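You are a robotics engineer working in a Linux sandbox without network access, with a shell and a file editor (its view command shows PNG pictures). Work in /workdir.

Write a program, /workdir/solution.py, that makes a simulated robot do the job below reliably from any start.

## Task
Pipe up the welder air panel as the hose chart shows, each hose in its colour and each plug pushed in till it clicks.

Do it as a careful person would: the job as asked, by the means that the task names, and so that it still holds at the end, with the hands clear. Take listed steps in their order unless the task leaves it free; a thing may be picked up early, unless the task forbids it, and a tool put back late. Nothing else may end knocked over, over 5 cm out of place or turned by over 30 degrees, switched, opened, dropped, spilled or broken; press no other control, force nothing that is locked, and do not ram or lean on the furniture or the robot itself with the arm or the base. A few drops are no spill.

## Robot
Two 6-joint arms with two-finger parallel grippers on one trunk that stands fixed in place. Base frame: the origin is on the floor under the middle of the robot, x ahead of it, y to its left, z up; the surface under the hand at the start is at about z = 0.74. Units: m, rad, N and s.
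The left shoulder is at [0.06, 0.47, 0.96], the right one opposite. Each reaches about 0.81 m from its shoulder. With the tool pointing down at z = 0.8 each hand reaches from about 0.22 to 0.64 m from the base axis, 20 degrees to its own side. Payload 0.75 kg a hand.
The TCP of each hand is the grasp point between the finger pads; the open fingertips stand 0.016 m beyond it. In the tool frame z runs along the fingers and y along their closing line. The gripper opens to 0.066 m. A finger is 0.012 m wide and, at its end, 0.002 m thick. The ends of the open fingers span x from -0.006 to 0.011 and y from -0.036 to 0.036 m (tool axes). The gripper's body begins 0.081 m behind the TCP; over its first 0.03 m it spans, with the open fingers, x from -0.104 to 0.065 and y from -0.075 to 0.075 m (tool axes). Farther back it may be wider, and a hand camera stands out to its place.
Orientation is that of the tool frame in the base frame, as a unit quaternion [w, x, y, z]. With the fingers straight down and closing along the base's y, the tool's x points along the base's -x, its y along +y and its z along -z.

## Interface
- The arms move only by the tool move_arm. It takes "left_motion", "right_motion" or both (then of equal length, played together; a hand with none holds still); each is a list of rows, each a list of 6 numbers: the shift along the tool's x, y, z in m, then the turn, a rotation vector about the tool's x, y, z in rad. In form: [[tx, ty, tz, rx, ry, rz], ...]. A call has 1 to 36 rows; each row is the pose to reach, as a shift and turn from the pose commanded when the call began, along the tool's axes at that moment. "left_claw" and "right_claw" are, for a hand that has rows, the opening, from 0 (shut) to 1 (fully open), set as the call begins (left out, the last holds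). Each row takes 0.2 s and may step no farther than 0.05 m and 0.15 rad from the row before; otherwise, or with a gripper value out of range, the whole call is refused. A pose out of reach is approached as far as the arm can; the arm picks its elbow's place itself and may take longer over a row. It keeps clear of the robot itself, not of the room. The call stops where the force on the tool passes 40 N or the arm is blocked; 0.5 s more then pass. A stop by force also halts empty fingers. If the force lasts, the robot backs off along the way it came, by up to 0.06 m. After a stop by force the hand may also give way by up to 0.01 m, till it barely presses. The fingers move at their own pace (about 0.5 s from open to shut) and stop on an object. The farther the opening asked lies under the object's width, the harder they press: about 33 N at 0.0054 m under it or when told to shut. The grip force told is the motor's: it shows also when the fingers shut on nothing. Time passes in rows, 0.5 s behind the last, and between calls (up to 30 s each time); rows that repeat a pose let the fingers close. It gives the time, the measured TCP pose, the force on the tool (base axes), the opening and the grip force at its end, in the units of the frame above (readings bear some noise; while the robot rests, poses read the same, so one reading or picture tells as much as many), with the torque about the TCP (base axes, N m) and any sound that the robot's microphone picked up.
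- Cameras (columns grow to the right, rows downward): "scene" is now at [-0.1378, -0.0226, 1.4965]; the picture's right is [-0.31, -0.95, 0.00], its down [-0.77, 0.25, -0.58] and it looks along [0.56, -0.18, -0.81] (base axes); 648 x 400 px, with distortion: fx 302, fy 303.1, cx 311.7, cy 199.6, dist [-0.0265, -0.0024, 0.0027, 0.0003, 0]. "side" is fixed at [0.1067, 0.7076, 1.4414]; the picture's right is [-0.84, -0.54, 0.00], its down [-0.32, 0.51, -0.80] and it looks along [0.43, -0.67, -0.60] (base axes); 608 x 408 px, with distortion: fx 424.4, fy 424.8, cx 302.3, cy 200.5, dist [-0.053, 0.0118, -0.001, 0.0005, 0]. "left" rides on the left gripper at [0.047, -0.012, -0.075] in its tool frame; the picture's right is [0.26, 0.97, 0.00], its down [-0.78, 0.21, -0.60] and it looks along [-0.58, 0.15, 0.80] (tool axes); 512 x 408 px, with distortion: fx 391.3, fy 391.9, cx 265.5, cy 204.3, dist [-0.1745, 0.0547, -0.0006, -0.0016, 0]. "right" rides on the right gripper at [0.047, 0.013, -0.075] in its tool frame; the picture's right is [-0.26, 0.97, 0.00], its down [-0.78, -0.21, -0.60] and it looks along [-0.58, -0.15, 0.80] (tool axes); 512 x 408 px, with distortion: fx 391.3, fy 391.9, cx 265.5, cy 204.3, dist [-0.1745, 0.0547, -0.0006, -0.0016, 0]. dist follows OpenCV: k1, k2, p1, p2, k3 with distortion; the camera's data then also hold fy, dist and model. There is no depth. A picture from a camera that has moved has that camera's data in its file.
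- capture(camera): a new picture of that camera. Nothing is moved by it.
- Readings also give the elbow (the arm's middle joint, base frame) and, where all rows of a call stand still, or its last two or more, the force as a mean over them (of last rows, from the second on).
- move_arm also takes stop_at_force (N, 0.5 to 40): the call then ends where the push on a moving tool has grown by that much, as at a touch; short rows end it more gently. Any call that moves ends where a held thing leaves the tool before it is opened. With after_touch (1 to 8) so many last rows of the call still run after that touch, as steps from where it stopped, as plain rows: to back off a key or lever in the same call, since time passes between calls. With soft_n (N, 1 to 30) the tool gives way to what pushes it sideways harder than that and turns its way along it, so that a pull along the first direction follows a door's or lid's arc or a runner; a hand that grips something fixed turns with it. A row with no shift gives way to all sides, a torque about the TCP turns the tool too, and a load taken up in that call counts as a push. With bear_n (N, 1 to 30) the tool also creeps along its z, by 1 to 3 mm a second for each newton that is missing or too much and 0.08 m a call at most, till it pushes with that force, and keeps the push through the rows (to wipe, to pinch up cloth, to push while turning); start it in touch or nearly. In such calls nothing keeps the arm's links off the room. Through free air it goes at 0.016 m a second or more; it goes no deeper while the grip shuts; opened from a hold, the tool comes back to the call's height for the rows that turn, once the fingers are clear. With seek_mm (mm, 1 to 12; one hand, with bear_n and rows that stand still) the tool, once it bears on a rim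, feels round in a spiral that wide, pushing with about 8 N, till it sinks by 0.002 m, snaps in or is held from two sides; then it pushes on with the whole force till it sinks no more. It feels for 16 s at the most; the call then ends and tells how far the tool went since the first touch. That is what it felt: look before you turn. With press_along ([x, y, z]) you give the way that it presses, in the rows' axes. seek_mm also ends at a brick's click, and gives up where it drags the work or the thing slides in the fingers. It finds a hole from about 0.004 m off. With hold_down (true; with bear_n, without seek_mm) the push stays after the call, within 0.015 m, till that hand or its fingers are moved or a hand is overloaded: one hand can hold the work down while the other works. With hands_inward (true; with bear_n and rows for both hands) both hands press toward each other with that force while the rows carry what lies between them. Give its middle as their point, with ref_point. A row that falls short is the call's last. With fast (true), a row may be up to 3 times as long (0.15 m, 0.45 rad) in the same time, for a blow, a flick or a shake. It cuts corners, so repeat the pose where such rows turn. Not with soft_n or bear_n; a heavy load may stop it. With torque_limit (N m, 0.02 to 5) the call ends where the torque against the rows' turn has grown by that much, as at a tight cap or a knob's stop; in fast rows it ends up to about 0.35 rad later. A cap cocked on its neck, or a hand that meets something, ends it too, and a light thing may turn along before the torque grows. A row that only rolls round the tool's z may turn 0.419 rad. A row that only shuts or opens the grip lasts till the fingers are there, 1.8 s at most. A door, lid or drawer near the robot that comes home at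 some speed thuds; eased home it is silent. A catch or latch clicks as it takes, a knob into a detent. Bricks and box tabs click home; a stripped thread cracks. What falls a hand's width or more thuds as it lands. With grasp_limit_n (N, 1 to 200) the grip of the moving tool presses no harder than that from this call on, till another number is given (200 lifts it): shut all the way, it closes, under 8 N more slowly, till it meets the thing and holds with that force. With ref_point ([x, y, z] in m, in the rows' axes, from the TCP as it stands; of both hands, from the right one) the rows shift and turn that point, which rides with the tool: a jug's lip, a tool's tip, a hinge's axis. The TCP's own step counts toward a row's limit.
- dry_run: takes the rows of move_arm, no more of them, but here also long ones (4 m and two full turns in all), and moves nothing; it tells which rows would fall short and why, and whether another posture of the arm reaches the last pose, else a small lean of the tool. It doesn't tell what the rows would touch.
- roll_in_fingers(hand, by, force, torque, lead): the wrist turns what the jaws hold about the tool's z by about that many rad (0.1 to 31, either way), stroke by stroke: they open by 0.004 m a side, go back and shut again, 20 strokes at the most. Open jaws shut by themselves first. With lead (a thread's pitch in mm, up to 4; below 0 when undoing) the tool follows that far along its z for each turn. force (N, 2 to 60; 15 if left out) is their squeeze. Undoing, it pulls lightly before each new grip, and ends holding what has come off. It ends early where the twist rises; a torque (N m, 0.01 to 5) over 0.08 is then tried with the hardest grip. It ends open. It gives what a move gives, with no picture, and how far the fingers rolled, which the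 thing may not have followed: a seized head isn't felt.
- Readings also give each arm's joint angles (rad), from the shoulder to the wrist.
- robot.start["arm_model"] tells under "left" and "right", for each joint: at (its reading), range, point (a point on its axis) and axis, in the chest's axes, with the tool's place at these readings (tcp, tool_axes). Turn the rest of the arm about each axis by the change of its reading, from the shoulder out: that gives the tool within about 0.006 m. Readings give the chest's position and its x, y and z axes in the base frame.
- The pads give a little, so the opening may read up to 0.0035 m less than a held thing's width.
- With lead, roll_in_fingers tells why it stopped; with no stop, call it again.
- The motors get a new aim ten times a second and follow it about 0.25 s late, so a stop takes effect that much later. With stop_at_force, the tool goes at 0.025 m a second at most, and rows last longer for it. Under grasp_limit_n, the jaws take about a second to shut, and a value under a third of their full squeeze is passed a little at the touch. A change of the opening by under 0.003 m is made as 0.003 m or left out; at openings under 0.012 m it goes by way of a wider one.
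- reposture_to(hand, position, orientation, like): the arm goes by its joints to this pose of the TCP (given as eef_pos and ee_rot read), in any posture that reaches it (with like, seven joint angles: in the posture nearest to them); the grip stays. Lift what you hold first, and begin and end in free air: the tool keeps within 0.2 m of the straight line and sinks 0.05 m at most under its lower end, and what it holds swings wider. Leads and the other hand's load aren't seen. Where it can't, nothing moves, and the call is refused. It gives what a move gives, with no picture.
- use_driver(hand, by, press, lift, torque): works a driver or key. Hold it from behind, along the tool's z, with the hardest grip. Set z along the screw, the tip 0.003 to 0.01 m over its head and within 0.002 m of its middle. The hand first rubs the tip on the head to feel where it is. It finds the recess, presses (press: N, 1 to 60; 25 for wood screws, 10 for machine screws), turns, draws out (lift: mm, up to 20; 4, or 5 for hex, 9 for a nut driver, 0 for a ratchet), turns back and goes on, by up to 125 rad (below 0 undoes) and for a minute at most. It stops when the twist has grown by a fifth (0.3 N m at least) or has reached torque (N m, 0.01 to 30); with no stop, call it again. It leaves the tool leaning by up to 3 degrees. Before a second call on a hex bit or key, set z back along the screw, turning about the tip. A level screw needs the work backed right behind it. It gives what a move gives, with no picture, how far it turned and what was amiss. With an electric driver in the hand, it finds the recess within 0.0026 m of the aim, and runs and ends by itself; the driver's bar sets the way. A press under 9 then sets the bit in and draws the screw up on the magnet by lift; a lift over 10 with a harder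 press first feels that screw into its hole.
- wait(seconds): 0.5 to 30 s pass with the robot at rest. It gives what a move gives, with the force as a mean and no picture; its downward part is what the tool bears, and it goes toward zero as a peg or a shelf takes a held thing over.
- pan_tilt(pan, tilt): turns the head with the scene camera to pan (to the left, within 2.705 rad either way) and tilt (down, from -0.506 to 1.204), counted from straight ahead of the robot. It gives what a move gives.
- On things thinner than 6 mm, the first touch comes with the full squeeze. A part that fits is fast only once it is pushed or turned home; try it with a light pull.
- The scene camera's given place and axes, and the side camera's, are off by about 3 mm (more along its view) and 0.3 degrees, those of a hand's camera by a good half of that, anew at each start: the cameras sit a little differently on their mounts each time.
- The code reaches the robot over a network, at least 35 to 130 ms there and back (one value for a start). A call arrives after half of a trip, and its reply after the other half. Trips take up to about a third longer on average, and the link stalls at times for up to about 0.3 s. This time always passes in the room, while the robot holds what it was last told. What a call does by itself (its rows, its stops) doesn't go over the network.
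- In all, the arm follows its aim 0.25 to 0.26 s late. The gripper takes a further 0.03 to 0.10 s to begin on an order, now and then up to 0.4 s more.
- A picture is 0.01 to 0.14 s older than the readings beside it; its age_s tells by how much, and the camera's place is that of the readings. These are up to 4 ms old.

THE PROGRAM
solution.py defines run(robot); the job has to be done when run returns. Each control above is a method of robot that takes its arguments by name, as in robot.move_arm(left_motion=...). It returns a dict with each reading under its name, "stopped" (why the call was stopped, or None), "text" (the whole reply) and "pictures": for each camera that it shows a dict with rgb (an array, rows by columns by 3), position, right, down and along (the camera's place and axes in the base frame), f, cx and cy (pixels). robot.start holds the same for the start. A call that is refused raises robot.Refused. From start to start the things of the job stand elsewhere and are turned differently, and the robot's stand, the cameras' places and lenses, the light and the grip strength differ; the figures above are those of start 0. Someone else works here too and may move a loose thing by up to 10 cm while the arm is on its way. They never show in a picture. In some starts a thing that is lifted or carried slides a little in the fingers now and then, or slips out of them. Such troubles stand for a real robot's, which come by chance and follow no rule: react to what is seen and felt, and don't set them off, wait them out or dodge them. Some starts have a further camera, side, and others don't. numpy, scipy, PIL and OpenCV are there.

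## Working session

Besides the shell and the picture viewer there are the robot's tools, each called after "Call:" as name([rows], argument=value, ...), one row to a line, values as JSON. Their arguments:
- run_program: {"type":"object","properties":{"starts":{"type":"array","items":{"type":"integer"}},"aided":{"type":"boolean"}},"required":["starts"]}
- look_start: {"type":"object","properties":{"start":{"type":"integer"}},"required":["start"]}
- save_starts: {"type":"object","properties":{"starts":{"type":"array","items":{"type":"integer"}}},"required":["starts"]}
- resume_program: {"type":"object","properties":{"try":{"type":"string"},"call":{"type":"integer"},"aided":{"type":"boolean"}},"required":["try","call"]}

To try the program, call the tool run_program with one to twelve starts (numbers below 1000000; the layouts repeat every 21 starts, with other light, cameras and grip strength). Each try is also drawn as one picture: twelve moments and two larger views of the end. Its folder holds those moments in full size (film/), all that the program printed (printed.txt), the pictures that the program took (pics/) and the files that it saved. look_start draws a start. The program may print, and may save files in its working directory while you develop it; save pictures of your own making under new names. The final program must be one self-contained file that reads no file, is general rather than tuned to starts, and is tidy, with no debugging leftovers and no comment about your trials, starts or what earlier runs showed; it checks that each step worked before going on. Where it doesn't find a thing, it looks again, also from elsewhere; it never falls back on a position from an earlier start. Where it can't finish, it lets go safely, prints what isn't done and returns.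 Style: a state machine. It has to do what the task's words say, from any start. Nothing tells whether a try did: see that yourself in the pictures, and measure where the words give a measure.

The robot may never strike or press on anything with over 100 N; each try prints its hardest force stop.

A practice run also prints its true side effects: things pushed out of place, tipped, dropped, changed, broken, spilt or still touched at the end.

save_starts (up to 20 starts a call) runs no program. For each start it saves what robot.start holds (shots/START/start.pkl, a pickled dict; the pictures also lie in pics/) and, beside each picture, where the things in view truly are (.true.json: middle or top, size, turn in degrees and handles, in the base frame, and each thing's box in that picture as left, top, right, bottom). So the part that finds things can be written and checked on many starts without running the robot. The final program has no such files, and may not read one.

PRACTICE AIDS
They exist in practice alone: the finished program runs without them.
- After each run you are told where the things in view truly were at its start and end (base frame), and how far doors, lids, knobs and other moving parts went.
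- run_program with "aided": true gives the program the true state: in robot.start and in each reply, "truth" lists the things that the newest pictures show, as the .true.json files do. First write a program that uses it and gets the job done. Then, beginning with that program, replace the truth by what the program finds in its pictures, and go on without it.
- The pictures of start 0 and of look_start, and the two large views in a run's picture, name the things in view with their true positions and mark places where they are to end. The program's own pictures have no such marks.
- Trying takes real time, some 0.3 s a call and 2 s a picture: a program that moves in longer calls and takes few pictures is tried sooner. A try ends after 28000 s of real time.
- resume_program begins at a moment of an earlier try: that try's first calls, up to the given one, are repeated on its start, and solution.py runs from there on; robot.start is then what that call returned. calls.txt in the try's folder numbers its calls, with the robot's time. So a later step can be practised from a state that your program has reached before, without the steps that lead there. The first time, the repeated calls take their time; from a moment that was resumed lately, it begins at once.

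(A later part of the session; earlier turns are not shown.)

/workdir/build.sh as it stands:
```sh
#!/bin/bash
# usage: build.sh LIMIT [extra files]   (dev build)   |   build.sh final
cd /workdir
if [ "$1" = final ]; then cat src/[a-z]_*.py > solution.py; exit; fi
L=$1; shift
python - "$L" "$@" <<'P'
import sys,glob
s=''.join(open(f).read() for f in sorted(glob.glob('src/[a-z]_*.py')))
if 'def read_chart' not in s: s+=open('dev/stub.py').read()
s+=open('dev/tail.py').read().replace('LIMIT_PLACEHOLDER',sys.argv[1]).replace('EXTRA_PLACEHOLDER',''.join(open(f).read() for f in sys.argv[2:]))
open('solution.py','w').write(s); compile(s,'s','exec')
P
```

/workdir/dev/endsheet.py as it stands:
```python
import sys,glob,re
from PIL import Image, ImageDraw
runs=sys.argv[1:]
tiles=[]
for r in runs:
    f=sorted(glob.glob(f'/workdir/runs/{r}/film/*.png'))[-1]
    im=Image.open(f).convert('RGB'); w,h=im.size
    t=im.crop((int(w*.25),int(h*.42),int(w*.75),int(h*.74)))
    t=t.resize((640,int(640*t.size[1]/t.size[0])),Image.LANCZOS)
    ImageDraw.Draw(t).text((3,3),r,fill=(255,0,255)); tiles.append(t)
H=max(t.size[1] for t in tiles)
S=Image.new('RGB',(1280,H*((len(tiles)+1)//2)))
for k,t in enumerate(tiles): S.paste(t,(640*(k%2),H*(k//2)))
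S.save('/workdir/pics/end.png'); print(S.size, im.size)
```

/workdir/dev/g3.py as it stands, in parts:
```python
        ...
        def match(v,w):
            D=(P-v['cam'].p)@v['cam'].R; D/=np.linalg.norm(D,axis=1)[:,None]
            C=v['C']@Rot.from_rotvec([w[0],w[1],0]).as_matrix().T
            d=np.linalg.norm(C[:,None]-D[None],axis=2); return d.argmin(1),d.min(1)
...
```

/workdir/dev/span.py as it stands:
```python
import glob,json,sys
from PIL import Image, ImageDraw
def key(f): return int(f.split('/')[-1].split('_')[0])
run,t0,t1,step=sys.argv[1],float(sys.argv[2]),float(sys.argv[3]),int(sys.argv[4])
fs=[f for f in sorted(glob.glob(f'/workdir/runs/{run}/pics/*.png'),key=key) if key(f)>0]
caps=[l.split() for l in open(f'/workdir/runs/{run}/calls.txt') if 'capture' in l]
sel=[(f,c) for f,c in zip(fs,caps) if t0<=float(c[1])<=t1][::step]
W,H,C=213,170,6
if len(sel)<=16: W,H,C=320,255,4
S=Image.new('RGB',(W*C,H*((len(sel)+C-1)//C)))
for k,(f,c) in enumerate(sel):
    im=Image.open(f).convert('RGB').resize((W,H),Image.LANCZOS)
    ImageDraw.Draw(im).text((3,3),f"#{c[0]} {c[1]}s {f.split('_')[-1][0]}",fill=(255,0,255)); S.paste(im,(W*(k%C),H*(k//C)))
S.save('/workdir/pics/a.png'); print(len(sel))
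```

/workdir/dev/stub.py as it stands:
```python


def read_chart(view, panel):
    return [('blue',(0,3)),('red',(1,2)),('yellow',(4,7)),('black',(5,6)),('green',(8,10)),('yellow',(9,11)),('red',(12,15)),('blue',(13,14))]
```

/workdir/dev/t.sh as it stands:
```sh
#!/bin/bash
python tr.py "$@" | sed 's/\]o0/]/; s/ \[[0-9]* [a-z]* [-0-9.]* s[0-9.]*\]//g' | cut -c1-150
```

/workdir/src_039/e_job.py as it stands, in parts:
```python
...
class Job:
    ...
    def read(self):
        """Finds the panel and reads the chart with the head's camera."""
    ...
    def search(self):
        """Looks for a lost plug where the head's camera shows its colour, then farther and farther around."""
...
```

```bash
cd /workdir && python dev/endsheet.py $(cd runs; ls -d 040_*) && cd dev && for r in ../runs/040_*; do n=$(basename $r); echo "== $n"; ./t.sh $n | grep -E '^ !|RECALL |SEEK|SEARCH' | cut -c1-110; done; grep -n "setbacks" tail.py | cut -c1-200
```

```text
(1280, 1536) (640, 400)
== 040_start170
 RECALL green10 t=573 #413
 !t=604 #434 grasp: the fingers closed to 0.0 mm [none]
 !t=710 #507 seek: the plug was not found [none]
 RECALL green10 t=805 #561
 !t=1071 #784 plan: there is no room for the fingers
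 RECALL red12 t=1113 #818
== 040_start171
 RECALL green10 t=379 #248
 !t=480 #299 grasp: the fingers closed to 0.0 mm [none]
 RECALL red12 t=592 #373 [none]
== 040_start172
 !t=151 #79 grasp: the fingers closed to 0.0 mm
 RECALL black6 t=300 #175
 RECALL green8 t=497 #334
 RECALL green8 t=604 #406
 !t=678 #454 plan: there is no room for the fingers [none]
 RECALL green8 t=780 #523
 !t=818 #546 grasp: the fingers closed to 0.0 mm [none]
== 040_start173
 !t=209 #109 grasp: the fingers closed to 0.0 mm
 RECALL blue3 t=634 #483
== 040_start174
 RECALL yellow9 t=545 #401
== 040_start175
 RECALL green10 t=361 #244
 RECALL red1 t=769 #572
 !t=892 #669 approach: it found no way there; nothing moved
== 040_start176
 !t=323 #189 grasp: the fingers closed to 0.0 mm
 RECALL black6 t=338 #199
 !t=947 #691 plan: there is no room for the fingers
 !t=959 #697 grasp: the fingers closed to 4.5 mm
 RECALL red12 t=1035 #759
== 040_start177
 RECALL yellow7 t=394 #258
 RECALL red12 t=915 #659
== 040_start178
 !t=198 #97 grasp: the fingers closed to 0.0 mm
 RECALL red15 t=342 #210
 !t=407 #250 plan: there is no room for the fingers [none] x2
 !t=612 #408 carry: the plug sits badly in the fingers
 RECALL black6 t=676 #451 [none] [none]
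 !t=837 #564 plan: there is no room for the fingers [none]
== 040_start179
 !t=425 #276 grasp: the fingers closed to 0.0 mm
 RECALL red12 t=653 #462
 RECALL yellow7 t=761 #540 [none]
 RECALL red12 t=1096 #808
== 040_start182
 RECALL green10 t=329 #208
== 040_start189
 !t=650 #481 carry: the plug sits badly in the fingers
101:        print('NOT' if not all(e.seated for e in rec.job.ends) else 'ALL', 'seated', sum(e.seated for e in rec.job.ends), 'setbacks', sum(e.setbacks for e in rec.job.ends), 'clock %.0f real %.0f' 
```

View /workdir/pics/end.png

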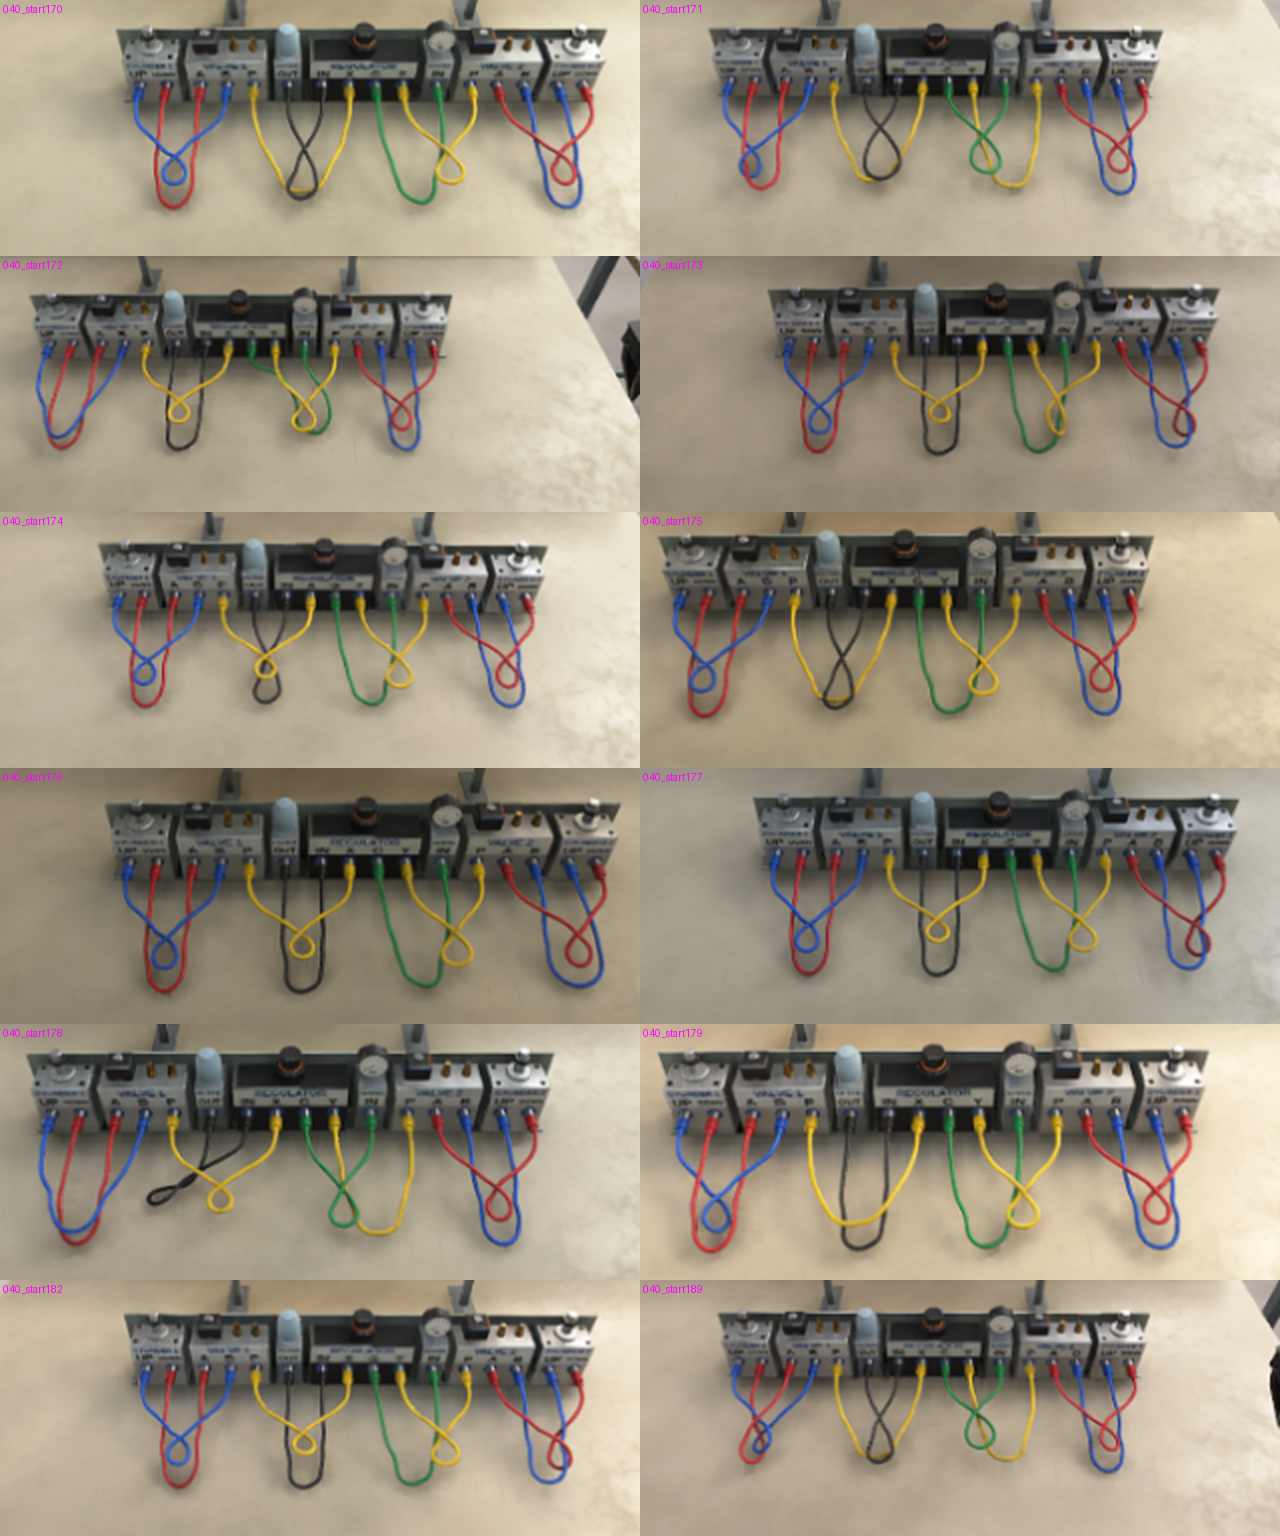

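```bash
cd /workdir && grep -n "it found no way" -B8 -A12 runs/040_start175/trace.txt | cut -c1-190; python - <<'P'
import re,glob
for f in sorted(glob.glob('runs/040_*/trace.txt')):
    L=open(f).read().split('\n'); state=None
    for n,l in enumerate(L):
        m=re.match(r'([A-Z_]+) (\S*) t=',l)
        if m:
            if state=='APPROACH' and look and not seen and m.group(1)=='GRASP' and 'leash' not in l: print(f[5:17],l[:130])
            state,look,seen=m.group(1),None,False
        if re.match(r'\s+#(\d+) look',l): look=1
        if re.search(r'\s\*\d+ \w+ \[',l): seen=True
P
```

```text
1093-FIND blue0 t=889 #667 
1094-    move l [290 513 912] err [0.8 -0.8 0.2] F [9 1 -2] gap 66.0 q [-0.17 -0.28 2.37 0.01 1.02 -0.20]
1095-  #669 look rings [0] 
1096-       3 blue [-139 498 8]/-12/0 s0.95  
1097-      *0 blue [-141 477 8]/-0/1 s0.96  
1098-CHOOSE  t=892 #669 
1099-PLAN blue0 t=892 #669 
1100-APPROACH blue0 t=892 #669 
1101:approach, blue plug for port 1: it found no way there; nothing moved
1102-RECOVER blue0 t=892 #669 
1103-CHOOSE  t=892 #669 
1104-FIND blue0 t=892 #669 
1105-    move l [315 472 911] err [-0.8 -0.1 -0.2] F [-7 0 -0] gap 66.0 q [-0.00 -0.21 2.31 0.01 1.02 0.62]
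1106-  #671 look rings [] 
1107-       3 blue [-139 498 8]/-12/1 s0.94  
1108-      *0 blue [-141 477 9]/-1/1 s0.99  
1109-CHOOSE  t=895 #671 
1110-PLAN blue0 t=895 #671 
1111-APPROACH blue0 t=895 #671 
1112-    #672 reposture_to  
1113-    move l [341 528 892] err [0.5 0.6 -0.7] F [9 2 0] gap 66.0 q [-0.34 -0.35 2.77 -1.36 -0.22 1.06]
040_start176 GRASP black5 t=409 #240 r b1 tilt 0.65 roll 0.06 skew 0.0 open 21 cost 7.8 at [-140 -0 7]/1/1 s0.71 land [-48 17 8]/-30/0 s0.00 ov
040_start178 GRASP black6 t=745 #495 l b1 tilt 0.65 roll 0.06 skew 0.0 open 21 cost 6.1 at [-31 167 8]/9/0 s0.67 land [-48 163 7]/30/0 s0.00 ov
040_start178 GRASP black5 t=797 #533 l b1 tilt 0.65 roll 0.12 skew 0.2 open 26 cost 9.4 at [-38 -10 6]/-51/-0 s0.59
```

```bash
cd /workdir && ./build.sh final && python -c "import solution; print('ok')" && awk 'length>130' solution.py | wc -l && grep -nE "truth|pickle|imwrite|open\(['\"]" solution.py; cp solution.py solution_041.py; md5sum solution.py
```

```text
ok
0
62ba228f0aaf9f970e56312d2ad91593  solution.py
```

Call:
run_program(starts=[180,181,183,184,185,186,187,188,190,191,192,193])

```text
start 180: the program ran to its end; ended at 1682 s after 1188 calls; force stops 4, the hardest at 40 N; side effects: none; picture: runs/041_start180/film.png
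truly, at the start (base frame, m): blue air hose middle [0.259, 0.105, 0.745]; blue hose plug middle [0.359, 0.162, 0.748], turned -74.0 degrees; blue hose plug middle [0.374, 0.099, 0.748], turned -81.0 degrees; red air hose middle [0.359, 0.263, 0.744]; red hose plug middle [0.47, 0.289, 0.748], turned -89.0 degrees; red hose plug middle [0.471, 0.241, 0.748], turned -89.0 degrees; yellow air hose middle [0.386, 0.097, 0.744]; yellow hose plug middle [0.498, 0.081, 0.748], turned -111.0 degrees; yellow hose plug middle [0.481, 0.036, 0.748], turned -111.0 degrees; black air hose middle [0.296, -0.185, 0.744]; black hose plug middle [0.39, -0.122, 0.748], turned -68.0 degrees; black hose plug middle [0.408, -0.166, 0.748], turned -68.0 degrees; green air hose middle [0.375, -0.085, 0.744]; green hose plug middle [0.481, -0.078, 0.748], turned -88.0 degrees; green hose plug middle [0.483, -0.126, 0.748], turned -89.0 degrees; yellow air hose middle [0.293, -0.345, 0.744]
truly, at the end (base frame, m): blue air hose middle [0.442, 0.181, 0.78]; blue hose plug middle [0.538, 0.113, 0.79], turned -90.0 degrees; blue hose plug middle [0.539, 0.251, 0.79], turned -89.0 degrees; red air hose middle [0.43, 0.181, 0.768]; red hose plug middle [0.538, 0.209, 0.79], turned -91.0 degrees; red hose plug middle [0.538, 0.155, 0.79], turned -90.0 degrees; yellow air hose middle [0.446, -0.005, 0.789]; yellow hose plug middle [0.539, -0.078, 0.79], turned -92.0 degrees; yellow hose plug middle [0.539, 0.071, 0.79], turned -89.0 degrees; black air hose middle [0.43, -0.009, 0.771]; black hose plug middle [0.539, -0.037, 0.789], turned 89.0 degrees; black hose plug middle [0.538, 0.017, 0.79], turned 90.0 degrees; green air hose middle [0.433, -0.155, 0.772]; green hose plug middle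 [0.538, -0.121, 0.79], turned -89.0 degrees; green hose plug middle [0.538, -0.217, 0.79], turned -90.0 degrees; yellow air hose middle [0.441, -0.215, 0.779]
plan, blue plug for port 14: there is no room for the fingers
grasp, blue plug for port 15: the fingers closed to 0.0 mm
grasp, blue plug for port 15: the fingers closed to 0.0 mm
seek, blue plug for port 14: the plug was not found
plan, blue plug for port 15: there is no room for the fingers
relay, blue plug for port 15: the hand did not arrive
plan, blue plug for port 14: there is no room for the fingers

start 181: the program ran to its end; ended at 1128 s after 858 calls; force stops 6, the hardest at 40 N; side effects: none; picture: runs/041_start181/film.png
truly, at the start (base frame, m): blue air hose middle [0.374, 0.169, 0.744]; blue hose plug middle [0.487, 0.175, 0.748], turned -99.0 degrees; blue hose plug middle [0.48, 0.128, 0.748], turned -99.0 degrees; red air hose middle [0.344, 0.274, 0.744]; red hose plug middle [0.452, 0.309, 0.748], turned -85.0 degrees; red hose plug middle [0.457, 0.261, 0.748], turned -85.0 degrees; yellow air hose middle [0.348, 0.043, 0.744]; yellow hose plug middle [0.457, 0.072, 0.748], turned -87.0 degrees; yellow hose plug middle [0.46, 0.025, 0.748], turned -87.0 degrees; black air hose middle [0.394, -0.144, 0.744]; black hose plug middle [0.507, -0.129, 0.748], turned -95.0 degrees; black hose plug middle [0.503, -0.177, 0.748], turned -95.0 degrees; green air hose middle [0.288, -0.055, 0.744]; green hose plug middle [0.394, -0.015, 0.748], turned -82.0 degrees; green hose plug middle [0.401, -0.063, 0.748], turned -82.0 degrees; yellow air hose middle [0.328, -0.372, 0.744]
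truly, at the end (base frame, m): blue air hose middle [0.443, 0.181, 0.78]; blue hose plug middle [0.538, 0.113, 0.79], turned -90.0 degrees; blue hose plug middle [0.539, 0.251, 0.79], turned -89.0 degrees; red air hose middle [0.43, 0.181, 0.769]; red hose plug middle [0.539, 0.209, 0.79], turned -91.0 degrees; red hose plug middle [0.538, 0.155, 0.79], turned -90.0 degrees; yellow air hose middle [0.445, -0.003, 0.781]; yellow hose plug middle [0.538, -0.078, 0.79], turned -92.0 degrees; yellow hose plug middle [0.539, 0.07, 0.79], turned -89.0 degrees; black air hose middle [0.428, -0.018, 0.779]; black hose plug middle [0.538, -0.037, 0.789], turned 90.0 degrees; black hose plug middle [0.538, 0.017, 0.79], turned 90.0 degrees; green air hose middle [0.436, -0.169, 0.779]; green hose plug middle [0.537, -0.217, 0.791], turned -90.0 degrees; green hose plug middle [0.539, -0.122, 0.79], turned -89.0 degrees; yellow air hose middle [0.431, -0.218, 0.774]

start 183: the program ran to its end; ended at 850 s after 655 calls; force stops 0; side effects: none; picture: runs/041_start183/film.png
truly, at the start (base frame, m): blue air hose middle [0.34, 0.217, 0.744]; blue hose plug middle [0.441, 0.267, 0.748], turned -77.0 degrees; blue hose plug middle [0.455, 0.222, 0.748], turned -76.0 degrees; red air hose middle [0.387, 0.337, 0.744]; red hose plug middle [0.481, 0.4, 0.748], turned -68.0 degrees; red hose plug middle [0.499, 0.356, 0.748], turned -68.0 degrees; yellow air hose middle [0.332, 0.133, 0.744]; yellow hose plug middle [0.44, 0.173, 0.748], turned -81.0 degrees; yellow hose plug middle [0.443, 0.125, 0.748], turned -81.0 degrees; black air hose middle [0.341, -0.082, 0.747]; black hose plug middle [0.449, -0.055, 0.748], turned 111.0 degrees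; black hose plug middle [0.446, -0.093, 0.75], turned 74.0 degrees; green air hose middle [0.356, -0.003, 0.744]; green hose plug middle [0.449, 0.057, 0.748], turned -72.0 degrees; green hose plug middle [0.471, 0.013, 0.748], turned -70.0 degrees; yellow air hose middle [0.38, -0.296, 0.744]
truly, at the end (base frame, m): blue air hose middle [0.442, 0.283, 0.78]; blue hose plug middle [0.539, 0.213, 0.79], turned -91.0 degrees; blue hose plug middle [0.537, 0.351, 0.79], turned -89.0 degrees; red air hose middle [0.43, 0.284, 0.769]; red hose plug middle [0.538, 0.309, 0.79], turned -91.0 degrees; red hose plug middle [0.538, 0.255, 0.79], turned -90.0 degrees; yellow air hose middle [0.437, 0.094, 0.767]; yellow hose plug middle [0.539, 0.171, 0.79], turned -89.0 degrees; yellow hose plug middle [0.539, 0.021, 0.79], turned -91.0 degrees; black air hose middle [0.45, 0.133, 0.778]; black hose plug middle [0.538, 0.064, 0.79], turned 89.0 degrees; black hose plug middle [0.539, 0.117, 0.79], turned 88.0 degrees; green air hose middle [0.437, -0.071, 0.774]; green hose plug middle [0.538, -0.022, 0.79], turned 92.0 degrees; green hose plug middle [0.539, -0.117, 0.79], turned 90.0 degrees; yellow air hose middle [0.44, -0.115, 0.788]

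start 184: the program ran to its end; ended at 1061 s after 765 calls; force stops 2, the hardest at 40 N; side effects: none; picture: runs/041_start184/film.png
truly, at the start (base frame, m): blue air hose middle [0.322, 0.262, 0.744]; blue hose plug middle [0.421, 0.314, 0.748], turned -71.0 degrees; blue hose plug middle [0.437, 0.269, 0.748], turned -71.0 degrees; red air hose middle [0.335, 0.497, 0.744]; red hose plug middle [0.445, 0.469, 0.748], turned -117.0 degrees; red hose plug middle [0.423, 0.426, 0.748], turned -117.0 degrees; yellow air hose middle [0.256, 0.207, 0.747]; yellow hose plug middle [0.36, 0.239, 0.75], turned 113.0 degrees; yellow hose plug middle [0.362, 0.214, 0.748], turned 88.0 degrees; black air hose middle [0.289, 0.01, 0.744]; black hose plug middle [0.402, 0.021, 0.748], turned -97.0 degrees; black hose plug middle [0.397, -0.027, 0.748], turned -97.0 degrees; green air hose middle [0.324, 0.095, 0.744]; green hose plug middle [0.431, 0.132, 0.748], turned -82.0 degrees; green hose plug middle [0.437, 0.085, 0.748], turned -84.0 degrees; yellow air hose middle [0.26, -0.209, 0.744]
truly, at the end (base frame, m): blue air hose middle [0.405, 0.348, 0.778]; blue hose plug middle [0.488, 0.4, 0.791], turned -89.0 degrees; blue hose plug middle [0.489, 0.263, 0.79], turned -91.0 degrees; red air hose middle [0.379, 0.341, 0.778]; red hose plug middle [0.488, 0.359, 0.79], turned -90.0 degrees; red hose plug middle [0.488, 0.305, 0.79], turned -90.0 degrees; yellow air hose middle [0.382, 0.146, 0.786]; yellow hose plug middle [0.488, 0.071, 0.79], turned 89.0 degrees; yellow hose plug middle [0.488, 0.22, 0.79], turned 91.0 degrees; black air hose middle [0.379, 0.14, 0.779]; black hose plug middle [0.489, 0.113, 0.79], turned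 90.0 degrees; black hose plug middle [0.488, 0.167, 0.79], turned 90.0 degrees; green air hose middle [0.381, -0.018, 0.772]; green hose plug middle [0.488, 0.029, 0.79], turned -90.0 degrees; green hose plug middle [0.488, -0.067, 0.79], turned -90.0 degrees; yellow air hose middle [0.39, -0.065, 0.779]
grasp, blue plug for port 4: the fingers were held up
grasp, yellow plug for port 8: the fingers closed to 5.4 mm
grasp, yellow plug for port 12: the fingers closed to 20.1 mm

start 185: the program ran to its end; ended at 1067 s after 817 calls; force stops 5, the hardest at 40 N; side effects: none; picture: runs/041_start185/film.png
truly, at the start (base frame, m): blue air hose middle [0.38, 0.124, 0.744]; blue hose plug middle [0.477, 0.172, 0.748], turned -65.0 degrees; blue hose plug middle [0.497, 0.129, 0.748], turned -65.0 degrees; red air hose middle [0.342, 0.255, 0.744]; red hose plug middle [0.455, 0.266, 0.748], turned -97.0 degrees; red hose plug middle [0.449, 0.218, 0.748], turned -97.0 degrees; yellow air hose middle [0.29, 0.068, 0.744]; yellow hose plug middle [0.403, 0.078, 0.748], turned -97.0 degrees; yellow hose plug middle [0.397, 0.031, 0.748], turned -97.0 degrees; black air hose middle [0.285, -0.107, 0.744]; black hose plug middle [0.398, -0.121, 0.748], turned -110.0 degrees; black hose plug middle [0.382, -0.166, 0.748], turned -109.0 degrees; green air hose middle [0.395, -0.012, 0.744]; green hose plug middle [0.501, 0.029, 0.748], turned -81.0 degrees; green hose plug middle [0.509, -0.018, 0.748], turned -81.0 degrees; yellow air hose middle [0.322, -0.336, 0.744]
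truly, at the end (base frame, m): blue air hose middle [0.443, 0.177, 0.782]; blue hose plug middle [0.539, 0.113, 0.79], turned -91.0 degrees; blue hose plug middle [0.538, 0.25, 0.79], turned -89.0 degrees; red air hose middle [0.43, 0.18, 0.77]; red hose plug middle [0.538, 0.209, 0.79], turned -91.0 degrees; red hose plug middle [0.539, 0.155, 0.79], turned -90.0 degrees; yellow air hose middle [0.445, 0.001, 0.784]; yellow hose plug middle [0.538, -0.078, 0.79], turned -92.0 degrees; yellow hose plug middle [0.539, 0.07, 0.79], turned -89.0 degrees; black air hose middle [0.43, -0.024, 0.777]; black hose plug middle [0.538, -0.037, 0.789], turned 90.0 degrees; black hose plug middle [0.539, 0.017, 0.79], turned 90.0 degrees; green air hose middle [0.437, -0.17, 0.779]; green hose plug middle [0.538, -0.217, 0.79], turned -90.0 degrees; green hose plug middle [0.539, -0.122, 0.79], turned -89.0 degrees; yellow air hose middle [0.432, -0.218, 0.773]

start 186: the program ran to its end; ended at 1396 s after 991 calls; force stops 11, the hardest at 40 N; side effects: none; picture: runs/041_start186/film.png
truly, at the start (base frame, m): blue air hose middle [0.325, 0.286, 0.744]; blue hose plug middle [0.436, 0.312, 0.748], turned -89.0 degrees; blue hose plug middle [0.437, 0.264, 0.748], turned -89.0 degrees; red air hose middle [0.295, 0.431, 0.744]; red hose plug middle [0.407, 0.41, 0.748], turned -113.0 degrees; red hose plug middle [0.388, 0.366, 0.748], turned -113.0 degrees; yellow air hose middle [0.315, 0.189, 0.744]; yellow hose plug middle [0.426, 0.211, 0.748], turned -91.0 degrees; yellow hose plug middle [0.425, 0.164, 0.748], turned -91.0 degrees; black air hose middle [0.296, -0.012, 0.744]; black hose plug middle [0.404, 0.023, 0.748],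 turned -84.0 degrees; black hose plug middle [0.408, -0.025, 0.748], turned -84.0 degrees; green air hose middle [0.386, 0.008, 0.745]; green hose plug middle [0.487, 0.053, 0.748], turned -73.0 degrees; green hose plug middle [0.502, 0.007, 0.748], turned -73.0 degrees; yellow air hose middle [0.289, -0.239, 0.751]
truly, at the end (base frame, m): blue air hose middle [0.442, 0.332, 0.777]; blue hose plug middle [0.539, 0.263, 0.79], turned -90.0 degrees; blue hose plug middle [0.538, 0.4, 0.79], turned -89.0 degrees; red air hose middle [0.429, 0.323, 0.777]; red hose plug middle [0.537, 0.359, 0.79], turned -90.0 degrees; red hose plug middle [0.539, 0.305, 0.79], turned -90.0 degrees; yellow air hose middle [0.447, 0.147, 0.779]; yellow hose plug middle [0.539, 0.072, 0.79], turned -92.0 degrees; yellow hose plug middle [0.539, 0.221, 0.79], turned -89.0 degrees; black air hose middle [0.429, 0.133, 0.776]; black hose plug middle [0.538, 0.167, 0.79], turned -90.0 degrees; black hose plug middle [0.539, 0.113, 0.79], turned -90.0 degrees; green air hose middle [0.432, -0.025, 0.774]; green hose plug middle [0.539, -0.067, 0.79], turned 90.0 degrees; green hose plug middle [0.539, 0.029, 0.79], turned 91.0 degrees; yellow air hose middle [0.44, -0.068, 0.781]
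relay, green plug for port 11: the move was stopped: stopped in row 6 (right hand): the force on the tool passed its limit at 40 N (the readings are from after the stop); the commanded pose is now the measured one

start 187: the program ran to its end; ended at 1175 s after 898 calls; force stops 2, the hardest at 40 N; side effects: none; picture: runs/041_start187/film.png
truly, at the start (base frame, m): blue air hose middle [0.288, 0.278, 0.744]; blue hose plug middle [0.396, 0.316, 0.748], turned -83.0 degrees; blue hose plug middle [0.401, 0.268, 0.748], turned -83.0 degrees; red air hose middle [0.371, 0.433, 0.744]; red hose plug middle [0.483, 0.414, 0.748], turned -112.0 degrees; red hose plug middle [0.465, 0.37, 0.748], turned -112.0 degrees; yellow air hose middle [0.283, 0.205, 0.744]; yellow hose plug middle [0.395, 0.218, 0.748], turned -96.0 degrees; yellow hose plug middle [0.39, 0.17, 0.748], turned -96.0 degrees; black air hose middle [0.332, -0.041, 0.744]; black hose plug middle [0.424, 0.022, 0.748], turned -69.0 degrees; black hose plug middle [0.445, -0.022, 0.748], turned -69.0 degrees; green air hose middle [0.38, 0.114, 0.744]; green hose plug middle [0.477, 0.173, 0.748], turned -71.0 degrees; green hose plug middle [0.493, 0.127, 0.748], turned -71.0 degrees; yellow air hose middle [0.37, -0.179, 0.744]
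truly, at the end (base frame, m): blue air hose middle [0.442, 0.332, 0.783]; blue hose plug middle [0.539, 0.263, 0.79], turned -91.0 degrees; blue hose plug middle [0.538, 0.4, 0.79], turned -89.0 degrees; red air hose middle [0.43, 0.331, 0.77]; red hose plug middle [0.539, 0.359, 0.79], turned -90.0 degrees; red hose plug middle [0.538, 0.305, 0.79], turned -90.0 degrees; yellow air hose middle [0.447, 0.146, 0.782]; yellow hose plug middle [0.538, 0.071, 0.79], turned -91.0 degrees; yellow hose plug middle [0.539, 0.22, 0.79], turned -89.0 degrees; black air hose middle [0.431, 0.139, 0.769]; black hose plug middle [0.539, 0.167, 0.79], turned -90.0 degrees; black hose plug middle [0.539, 0.113, 0.79], turned -90.0 degrees; green air hose middle [0.437, -0.02, 0.779]; green hose plug middle [0.539, -0.067, 0.79], turned -92.0 degrees; green hose plug middle [0.539, 0.029, 0.79], turned -89.0 degrees; yellow air hose middle [0.432, -0.068, 0.772]

start 188: the program ran to its end; ended at 890 s after 660 calls; force stops 2, the hardest at 40 N; side effects: none; picture: runs/041_start188/film.png
truly, at the start (base frame, m): blue air hose middle [0.352, 0.183, 0.744]; blue hose plug middle [0.455, 0.227, 0.748], turned -77.0 degrees; blue hose plug middle [0.467, 0.183, 0.748], turned -81.0 degrees; red air hose middle [0.277, 0.243, 0.744]; red hose plug middle [0.369, 0.312, 0.748], turned -64.0 degrees; red hose plug middle [0.386, 0.267, 0.748], turned -64.0 degrees; yellow air hose middle [0.321, 0.11, 0.744]; yellow hose plug middle [0.431, 0.134, 0.748], turned -91.0 degrees; yellow hose plug middle [0.431, 0.086, 0.748], turned -91.0 degrees; black air hose middle [0.306, -0.129, 0.744]; black hose plug middle [0.41, -0.084, 0.748], turned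 -79.0 degrees; black hose plug middle [0.42, -0.131, 0.748], turned -79.0 degrees; green air hose middle [0.306, -0.005, 0.744]; green hose plug middle [0.415, 0.026, 0.748], turned -86.0 degrees; green hose plug middle [0.418, -0.022, 0.748], turned -86.0 degrees; yellow air hose middle [0.321, -0.277, 0.746]
truly, at the end (base frame, m): blue air hose middle [0.442, 0.231, 0.781]; blue hose plug middle [0.538, 0.163, 0.79], turned -91.0 degrees; blue hose plug middle [0.538, 0.3, 0.79], turned -89.0 degrees; red air hose middle [0.431, 0.23, 0.77]; red hose plug middle [0.539, 0.259, 0.79], turned -90.0 degrees; red hose plug middle [0.539, 0.205, 0.79], turned -90.0 degrees; yellow air hose middle [0.446, 0.045, 0.787]; yellow hose plug middle [0.539, -0.029, 0.79], turned -91.0 degrees; yellow hose plug middle [0.538, 0.12, 0.79], turned -89.0 degrees; black air hose middle [0.429, 0.039, 0.773]; black hose plug middle [0.538, 0.013, 0.79], turned 90.0 degrees; black hose plug middle [0.538, 0.067, 0.79], turned 90.0 degrees; green air hose middle [0.437, -0.12, 0.779]; green hose plug middle [0.538, -0.167, 0.79], turned -90.0 degrees; green hose plug middle [0.539, -0.071, 0.79], turned -89.0 degrees; yellow air hose middle [0.431, -0.169, 0.774]

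start 190: the program ran to its end; ended at 1577 s after 1151 calls; force stops 2, the hardest at 40 N; side effects: none; picture: runs/041_start190/film.png
truly, at the start (base frame, m): blue air hose middle [0.313, 0.268, 0.744]; blue hose plug middle [0.426, 0.26, 0.748], turned -106.0 degrees; blue hose plug middle [0.413, 0.214, 0.748], turned -106.0 degrees; red air hose middle [0.357, 0.376, 0.744]; red hose plug middle [0.463, 0.418, 0.748], turned -81.0 degrees; red hose plug middle [0.47, 0.37, 0.748], turned -81.0 degrees; yellow air hose middle [0.354, 0.138, 0.744]; yellow hose plug middle [0.464, 0.163, 0.748], turned -90.0 degrees; yellow hose plug middle [0.464, 0.115, 0.748], turned -90.0 degrees; black air hose middle [0.312, -0.058, 0.744]; black hose plug middle [0.419, -0.021, 0.748], turned -83.0 degrees; black hose plug middle [0.425, -0.068, 0.748], turned -83.0 degrees; green air hose middle [0.346, 0.037, 0.744]; green hose plug middle [0.453, 0.074, 0.748], turned -83.0 degrees; green hose plug middle [0.458, 0.027, 0.748], turned -83.0 degrees; yellow air hose middle [0.296, -0.276, 0.744]
truly, at the end (base frame, m): blue air hose middle [0.443, 0.281, 0.785]; blue hose plug middle [0.539, 0.351, 0.79], turned 91.0 degrees; blue hose plug middle [0.539, 0.213, 0.79], turned 89.0 degrees; red air hose middle [0.43, 0.282, 0.773]; red hose plug middle [0.539, 0.309, 0.79], turned -91.0 degrees; red hose plug middle [0.539, 0.255, 0.79], turned -90.0 degrees; yellow air hose middle [0.446, 0.095, 0.787]; yellow hose plug middle [0.538, 0.17, 0.79], turned 91.0 degrees; yellow hose plug middle [0.539, 0.021, 0.79], turned 88.0 degrees; black air hose middle [0.429, 0.091, 0.773]; black hose plug middle [0.538, 0.117, 0.79], turned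 -90.0 degrees; black hose plug middle [0.539, 0.063, 0.79], turned -90.0 degrees; green air hose middle [0.43, -0.068, 0.779]; green hose plug middle [0.538, -0.117, 0.79], turned 90.0 degrees; green hose plug middle [0.539, -0.021, 0.79], turned 90.0 degrees; yellow air hose middle [0.44, -0.118, 0.784]
grasp, yellow plug for port 5: the fingers closed to 4.7 mm
carry, yellow plug for port 5: the plug sits badly in the fingers
grasp, blue plug for port 1: the fingers closed to 5.3 mm
seek, red plug for port 13: the plug was not found
push, red plug for port 16: the plug gives way in the fingers
grasp, blue plug for port 1: the fingers closed to 5.3 mm
grasp, blue plug for port 1: the fingers closed to 5.3 mm

start 191: the program ran to its end; ended at 831 s after 632 calls; force stops 0; side effects: none; picture: runs/041_start191/film.png
truly, at the start (base frame, m): blue air hose middle [0.383, 0.117, 0.744]; blue hose plug middle [0.49, 0.154, 0.748], turned -81.0 degrees; blue hose plug middle [0.497, 0.106, 0.748], turned -81.0 degrees; red air hose middle [0.369, 0.217, 0.744]; red hose plug middle [0.473, 0.261, 0.748], turned -79.0 degrees; red hose plug middle [0.482, 0.214, 0.748], turned -79.0 degrees; yellow air hose middle [0.317, 0.027, 0.744]; yellow hose plug middle [0.415, 0.084, 0.748], turned -72.0 degrees; yellow hose plug middle [0.429, 0.038, 0.748], turned -72.0 degrees; black air hose middle [0.292, -0.138, 0.746]; black hose plug middle [0.405, -0.128, 0.748], turned -95.0 degrees; black hose plug middle [0.401, -0.17, 0.748], turned -95.0 degrees; green air hose middle [0.401, -0.112, 0.744]; green hose plug middle [0.512, -0.089, 0.748], turned -90.0 degrees; green hose plug middle [0.511, -0.137, 0.748], turned -90.0 degrees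; yellow air hose middle [0.316, -0.346, 0.744]
truly, at the end (base frame, m): blue air hose middle [0.442, 0.181, 0.781]; blue hose plug middle [0.538, 0.113, 0.79], turned -91.0 degrees; blue hose plug middle [0.538, 0.25, 0.79], turned -89.0 degrees; red air hose middle [0.429, 0.181, 0.77]; red hose plug middle [0.538, 0.209, 0.79], turned -90.0 degrees; red hose plug middle [0.537, 0.155, 0.79], turned -90.0 degrees; yellow air hose middle [0.434, -0.005, 0.773]; yellow hose plug middle [0.538, 0.071, 0.79], turned -89.0 degrees; yellow hose plug middle [0.539, -0.079, 0.79], turned -91.0 degrees; black air hose middle [0.434, -0.007, 0.775]; black hose plug middle [0.539, -0.037, 0.79], turned -90.0 degrees; black hose plug middle [0.539, 0.017, 0.79], turned -89.0 degrees; green air hose middle [0.438, -0.171, 0.773]; green hose plug middle [0.538, -0.122, 0.79], turned 91.0 degrees; green hose plug middle [0.538, -0.217, 0.79], turned 90.0 degrees; yellow air hose middle [0.44, -0.215, 0.787]

start 192: the program ran to its end; ended at 1477 s after 1062 calls; force stops 8, the hardest at 40 N; side effects: none; picture: runs/041_start192/film.png
truly, at the start (base frame, m): blue air hose middle [0.349, 0.272, 0.744]; blue hose plug middle [0.462, 0.258, 0.748], turned -109.0 degrees; blue hose plug middle [0.447, 0.213, 0.748], turned -109.0 degrees; red air hose middle [0.386, 0.437, 0.744]; red hose plug middle [0.496, 0.411, 0.748], turned -116.0 degrees; red hose plug middle [0.476, 0.368, 0.748], turned -116.0 degrees; yellow air hose middle [0.304, 0.117, 0.744]; yellow hose plug middle [0.41, 0.156, 0.748], turned -82.0 degrees; yellow hose plug middle [0.416, 0.109, 0.748], turned -82.0 degrees; black air hose middle [0.361, -0.022,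 0.747]; black hose plug middle [0.473, -0.021, 0.748], turned -104.0 degrees; black hose plug middle [0.461, -0.068, 0.748], turned -104.0 degrees; green air hose middle [0.38, 0.101, 0.747]; green hose plug middle [0.49, 0.11, 0.748], turned -95.0 degrees; green hose plug middle [0.486, 0.062, 0.748], turned -95.0 degrees; yellow air hose middle [0.3, -0.203, 0.744]
truly, at the end (base frame, m): blue air hose middle [0.442, 0.283, 0.776]; blue hose plug middle [0.538, 0.213, 0.79], turned -90.0 degrees; blue hose plug middle [0.538, 0.351, 0.79], turned -89.0 degrees; red air hose middle [0.429, 0.273, 0.776]; red hose plug middle [0.538, 0.309, 0.79], turned -90.0 degrees; red hose plug middle [0.538, 0.255, 0.79], turned -90.0 degrees; yellow air hose middle [0.447, 0.095, 0.784]; yellow hose plug middle [0.539, 0.021, 0.79], turned -90.0 degrees; yellow hose plug middle [0.539, 0.171, 0.79], turned -89.0 degrees; black air hose middle [0.432, 0.085, 0.772]; black hose plug middle [0.539, 0.117, 0.79], turned -91.0 degrees; black hose plug middle [0.539, 0.063, 0.79], turned -90.0 degrees; green air hose middle [0.439, -0.067, 0.782]; green hose plug middle [0.538, -0.117, 0.79], turned -90.0 degrees; green hose plug middle [0.538, -0.021, 0.79], turned -89.0 degrees; yellow air hose middle [0.432, -0.117, 0.772]
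relay, black plug for port 6: the move was stopped: stopped in row 5 (left hand): the force on the tool passed its limit at 40 N (the readings are from after the stop); the commanded pose is now the measured one
grasp, green plug for port 9: the fingers closed to 0.0 mm
grasp, red plug for port 13: the fingers closed to 0.0 mm
grasp, red plug for port 16: the fingers closed to 0.0 mm
seek, red plug for port 16: the plug was not found
seek, red plug for port 16: the plug was not found
seek, red plug for port 16: the plug was not found
seek, red plug for port 16: the plug was not found
seek, red plug for port 16: the plug was not found
seek, red plug for port 16: the plug was not found
seek, red plug for port 13: the plug was not found
seek, red plug for port 13: the plug was not found
seek, red plug for port 13: the plug was not found
seek, red plug for port 13: the plug was not found
seek, red plug for port 13: the plug was not found
Not done: the red plug for port 16 is not plugged in.
Not done: the red plug for port 13 is not plugged in.

start 193: the program ran to its end; ended at 872 s after 630 calls; force stops 2, the hardest at 40 N; side effects: none; picture: runs/041_start193/film.png
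truly, at the start (base frame, m): blue air hose middle [0.329, 0.33, 0.744]; blue hose plug middle [0.436, 0.371, 0.748], turned -81.0 degrees; blue hose plug middle [0.443, 0.323, 0.748], turned -81.0 degrees; red air hose middle [0.343, 0.455, 0.744]; red hose plug middle [0.453, 0.482, 0.748], turned -88.0 degrees; red hose plug middle [0.455, 0.434, 0.748], turned -88.0 degrees; yellow air hose middle [0.289, 0.261, 0.744]; yellow hose plug middle [0.402, 0.264, 0.748], turned -101.0 degrees; yellow hose plug middle [0.392, 0.218, 0.748], turned -100.0 degrees; black air hose middle [0.309, 0.066, 0.744]; black hose plug middle [0.419, 0.092, 0.748], turned -89.0 degrees; black hose plug middle [0.42, 0.044, 0.748], turned -89.0 degrees; green air hose middle [0.394, 0.183, 0.745]; green hose plug middle [0.473, 0.263, 0.748], turned -91.0 degrees; green hose plug middle [0.47, 0.214, 0.748], turned -93.0 degrees; yellow air hose middle [0.305, -0.153, 0.744]
truly, at the end (base frame, m): blue air hose middle [0.442, 0.382, 0.782]; blue hose plug middle [0.538, 0.313, 0.791], turned -91.0 degrees; blue hose plug middle [0.538, 0.45, 0.79], turned -89.0 degrees; red air hose middle [0.43, 0.381, 0.771]; red hose plug middle [0.539, 0.409, 0.79], turned -90.0 degrees; red hose plug middle [0.539, 0.355, 0.79], turned -90.0 degrees; yellow air hose middle [0.447, 0.195, 0.783]; yellow hose plug middle [0.539, 0.121, 0.79], turned -91.0 degrees; yellow hose plug middle [0.538, 0.27, 0.79], turned -89.0 degrees; black air hose middle [0.43, 0.191, 0.769]; black hose plug middle [0.539, 0.217, 0.79], turned -90.0 degrees; black hose plug middle [0.538, 0.163, 0.79], turned -90.0 degrees; green air hose middle [0.454, -0.012, 0.769]; green hose plug middle [0.539, 0.079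, 0.79], turned -90.0 degrees; green hose plug middle [0.538, -0.017, 0.79], turned -92.0 degrees; yellow air hose middle [0.44, -0.016, 0.782]
grasp, green plug for port 9: the fingers closed to 0.0 mm
```

View /workdir/runs/041_start192/film.png

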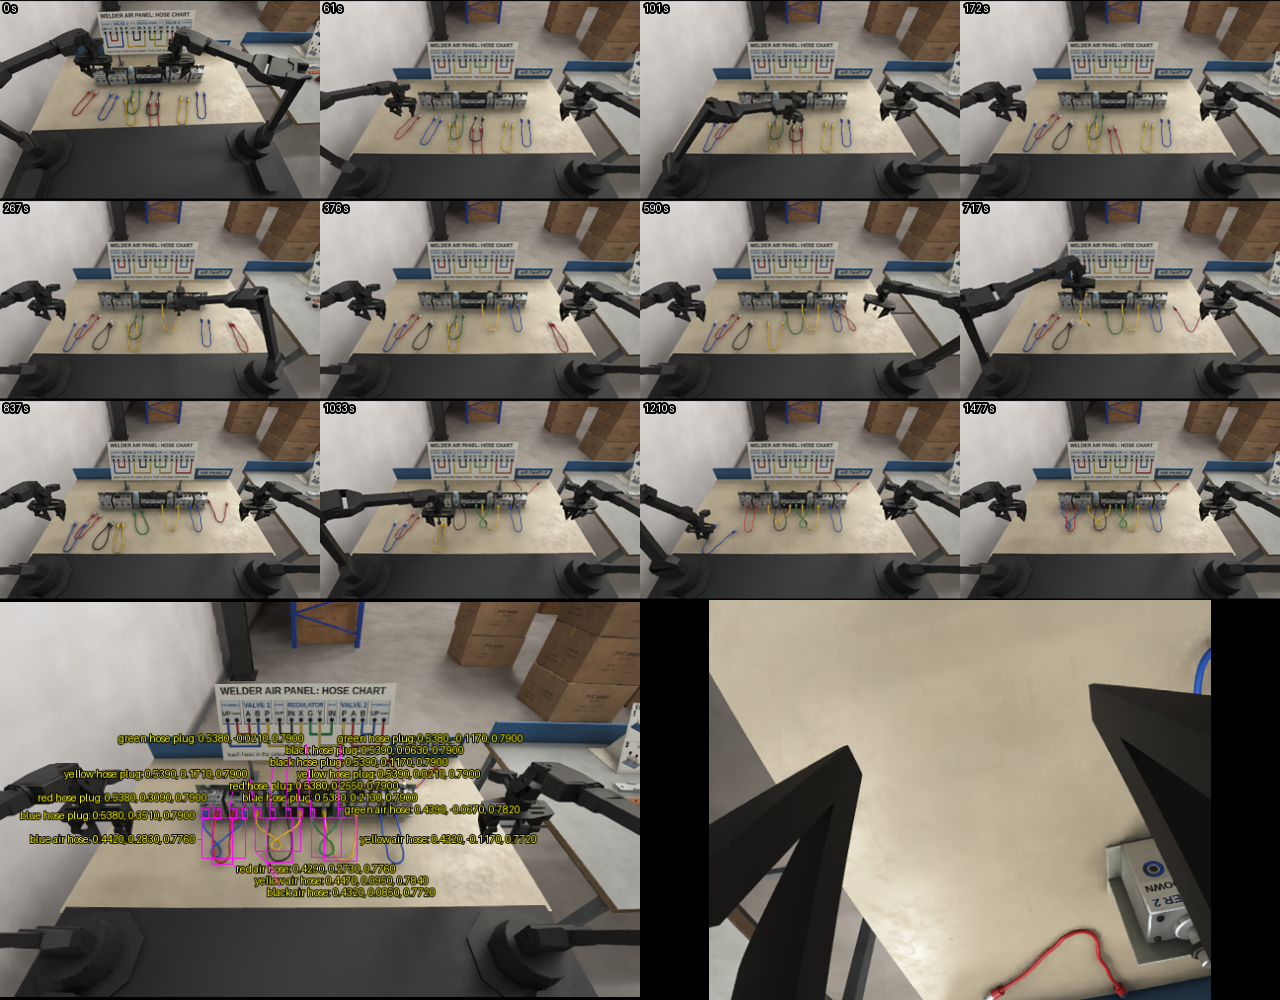

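```bash
cd /workdir && md5sum solution.py solution_041.py && diff -rq src src_039; ls runs/041_start192/film; grep -n "def spot_hose" -A24 src/b_plug.py; grep -n "def find_stray" -A22 src/b_plug.py
```

```text
62ba228f0aaf9f970e56312d2ad91593  solution.py
62ba228f0aaf9f970e56312d2ad91593  solution_041.py
00_0s.png
01_61s.png
02_101s.png
03_172s.png
04_267s.png
05_376s.png
06_590s.png
07_717s.png
08_837s.png
09_1033s.png
10_1210s.png
11_1477s.png
360:def spot_hose(view, colour, panel, taken):
361-    """Up to three points of the bench, away from those that are taken, at which a head picture shows this colour."""
362-    grid = np.moveaxis(np.mgrid[-0.36:-0.015:3 * MM, -0.5:0.5:3 * MM, -PORT_HEIGHT:0][..., 0], 0, -1)
363-    points = place(panel.frame, grid + PLUG_RADIUS * UP)
364-    shade = view.colour(colour) - sum(view.colour(other) for other in COLOURS if other not in (colour, "black"))
365-    shown = ndimage.gaussian_filter(ndimage.white_tophat(sample(shade.clip(0), view.project(points)), 11), 1.5)
366-    points, shown = points[shown > 0.12], shown[shown > 0.12]
367-    shown[cdist(points[:, :2], taken[:, :2]).min(1, initial=np.inf) < 0.04] = 0
368-    spots = []
369-    while len(spots) < 3 and shown.any():
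370-        spots.append(points[shown.argmax()])
371-        shown[np.linalg.norm(points - spots[-1], axis=1) < 0.08] = 0
372-    return spots
373-
374-
375-def find_stray(view, colour, panel):
376-    """Where the picture shows a hose of this colour on the bench to the panel's sides, as rows of point and heading."""
377-    corners = itertools.product((0, PANEL_DEPTH), (-PANEL_END, PANEL_END), (-PORT_HEIGHT, PANEL_TOP - PORT_HEIGHT))
378-    view = copy.deepcopy(view)
379-    view.hide(place(panel.frame, list(corners)), 2)
380-    grid = np.mgrid[-0.3:0.26:2 * MM, -BENCH_END:BENCH_END:2 * MM, -PORT_HEIGHT:0].reshape(3, -1).T
381-    spots = place(panel.frame, grid[np.abs(grid[:, 1]) > PANEL_END] + HOSE_RADIUS * UP)
382-    spots = spots[sample(view.colour(colour) * view.open, view.project(spots)) > 0.6]
383-    yaws = np.radians(np.arange(0, 180, 12))
384-    shown = np.array([np.min([ridge([view], colour, spots + along * MM * heading(yaw), np.full(len(spots), yaw))
375:def find_stray(view, colour, panel):
376-    """Where the picture shows a hose of this colour on the bench to the panel's sides, as rows of point and heading."""
377-    corners = itertools.product((0, PANEL_DEPTH), (-PANEL_END, PANEL_END), (-PORT_HEIGHT, PANEL_TOP - PORT_HEIGHT))
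378-    view = copy.deepcopy(view)
379-    view.hide(place(panel.frame, list(corners)), 2)
380-    grid = np.mgrid[-0.3:0.26:2 * MM, -BENCH_END:BENCH_END:2 * MM, -PORT_HEIGHT:0].reshape(3, -1).T
381-    spots = place(panel.frame, grid[np.abs(grid[:, 1]) > PANEL_END] + HOSE_RADIUS * UP)
382-    spots = spots[sample(view.colour(colour) * view.open, view.project(spots)) > 0.6]
383-    yaws = np.radians(np.arange(0, 180, 12))
384-    shown = np.array([np.min([ridge([view], colour, spots + along * MM * heading(yaw), np.full(len(spots), yaw))
385-                              for along in (-8, -4, 0, 4, 8)], axis=0) for yaw in yaws])
386-    rows = []
387-    while shown.max(initial=0) > 0.62:
388-        way, best = np.unravel_index(shown.argmax(), shown.shape)
389-        rows.append([*spots[best], yaws[way]])
390-        shown[:, np.linalg.norm(spots - spots[best], axis=1) < 12 * MM] = 0
391-    return np.reshape(rows, (-1, 4))
392-
393-
```

```bash
cd /workdir && python dev/span.py 041_start192 540 1000 2
```

```text
33
```

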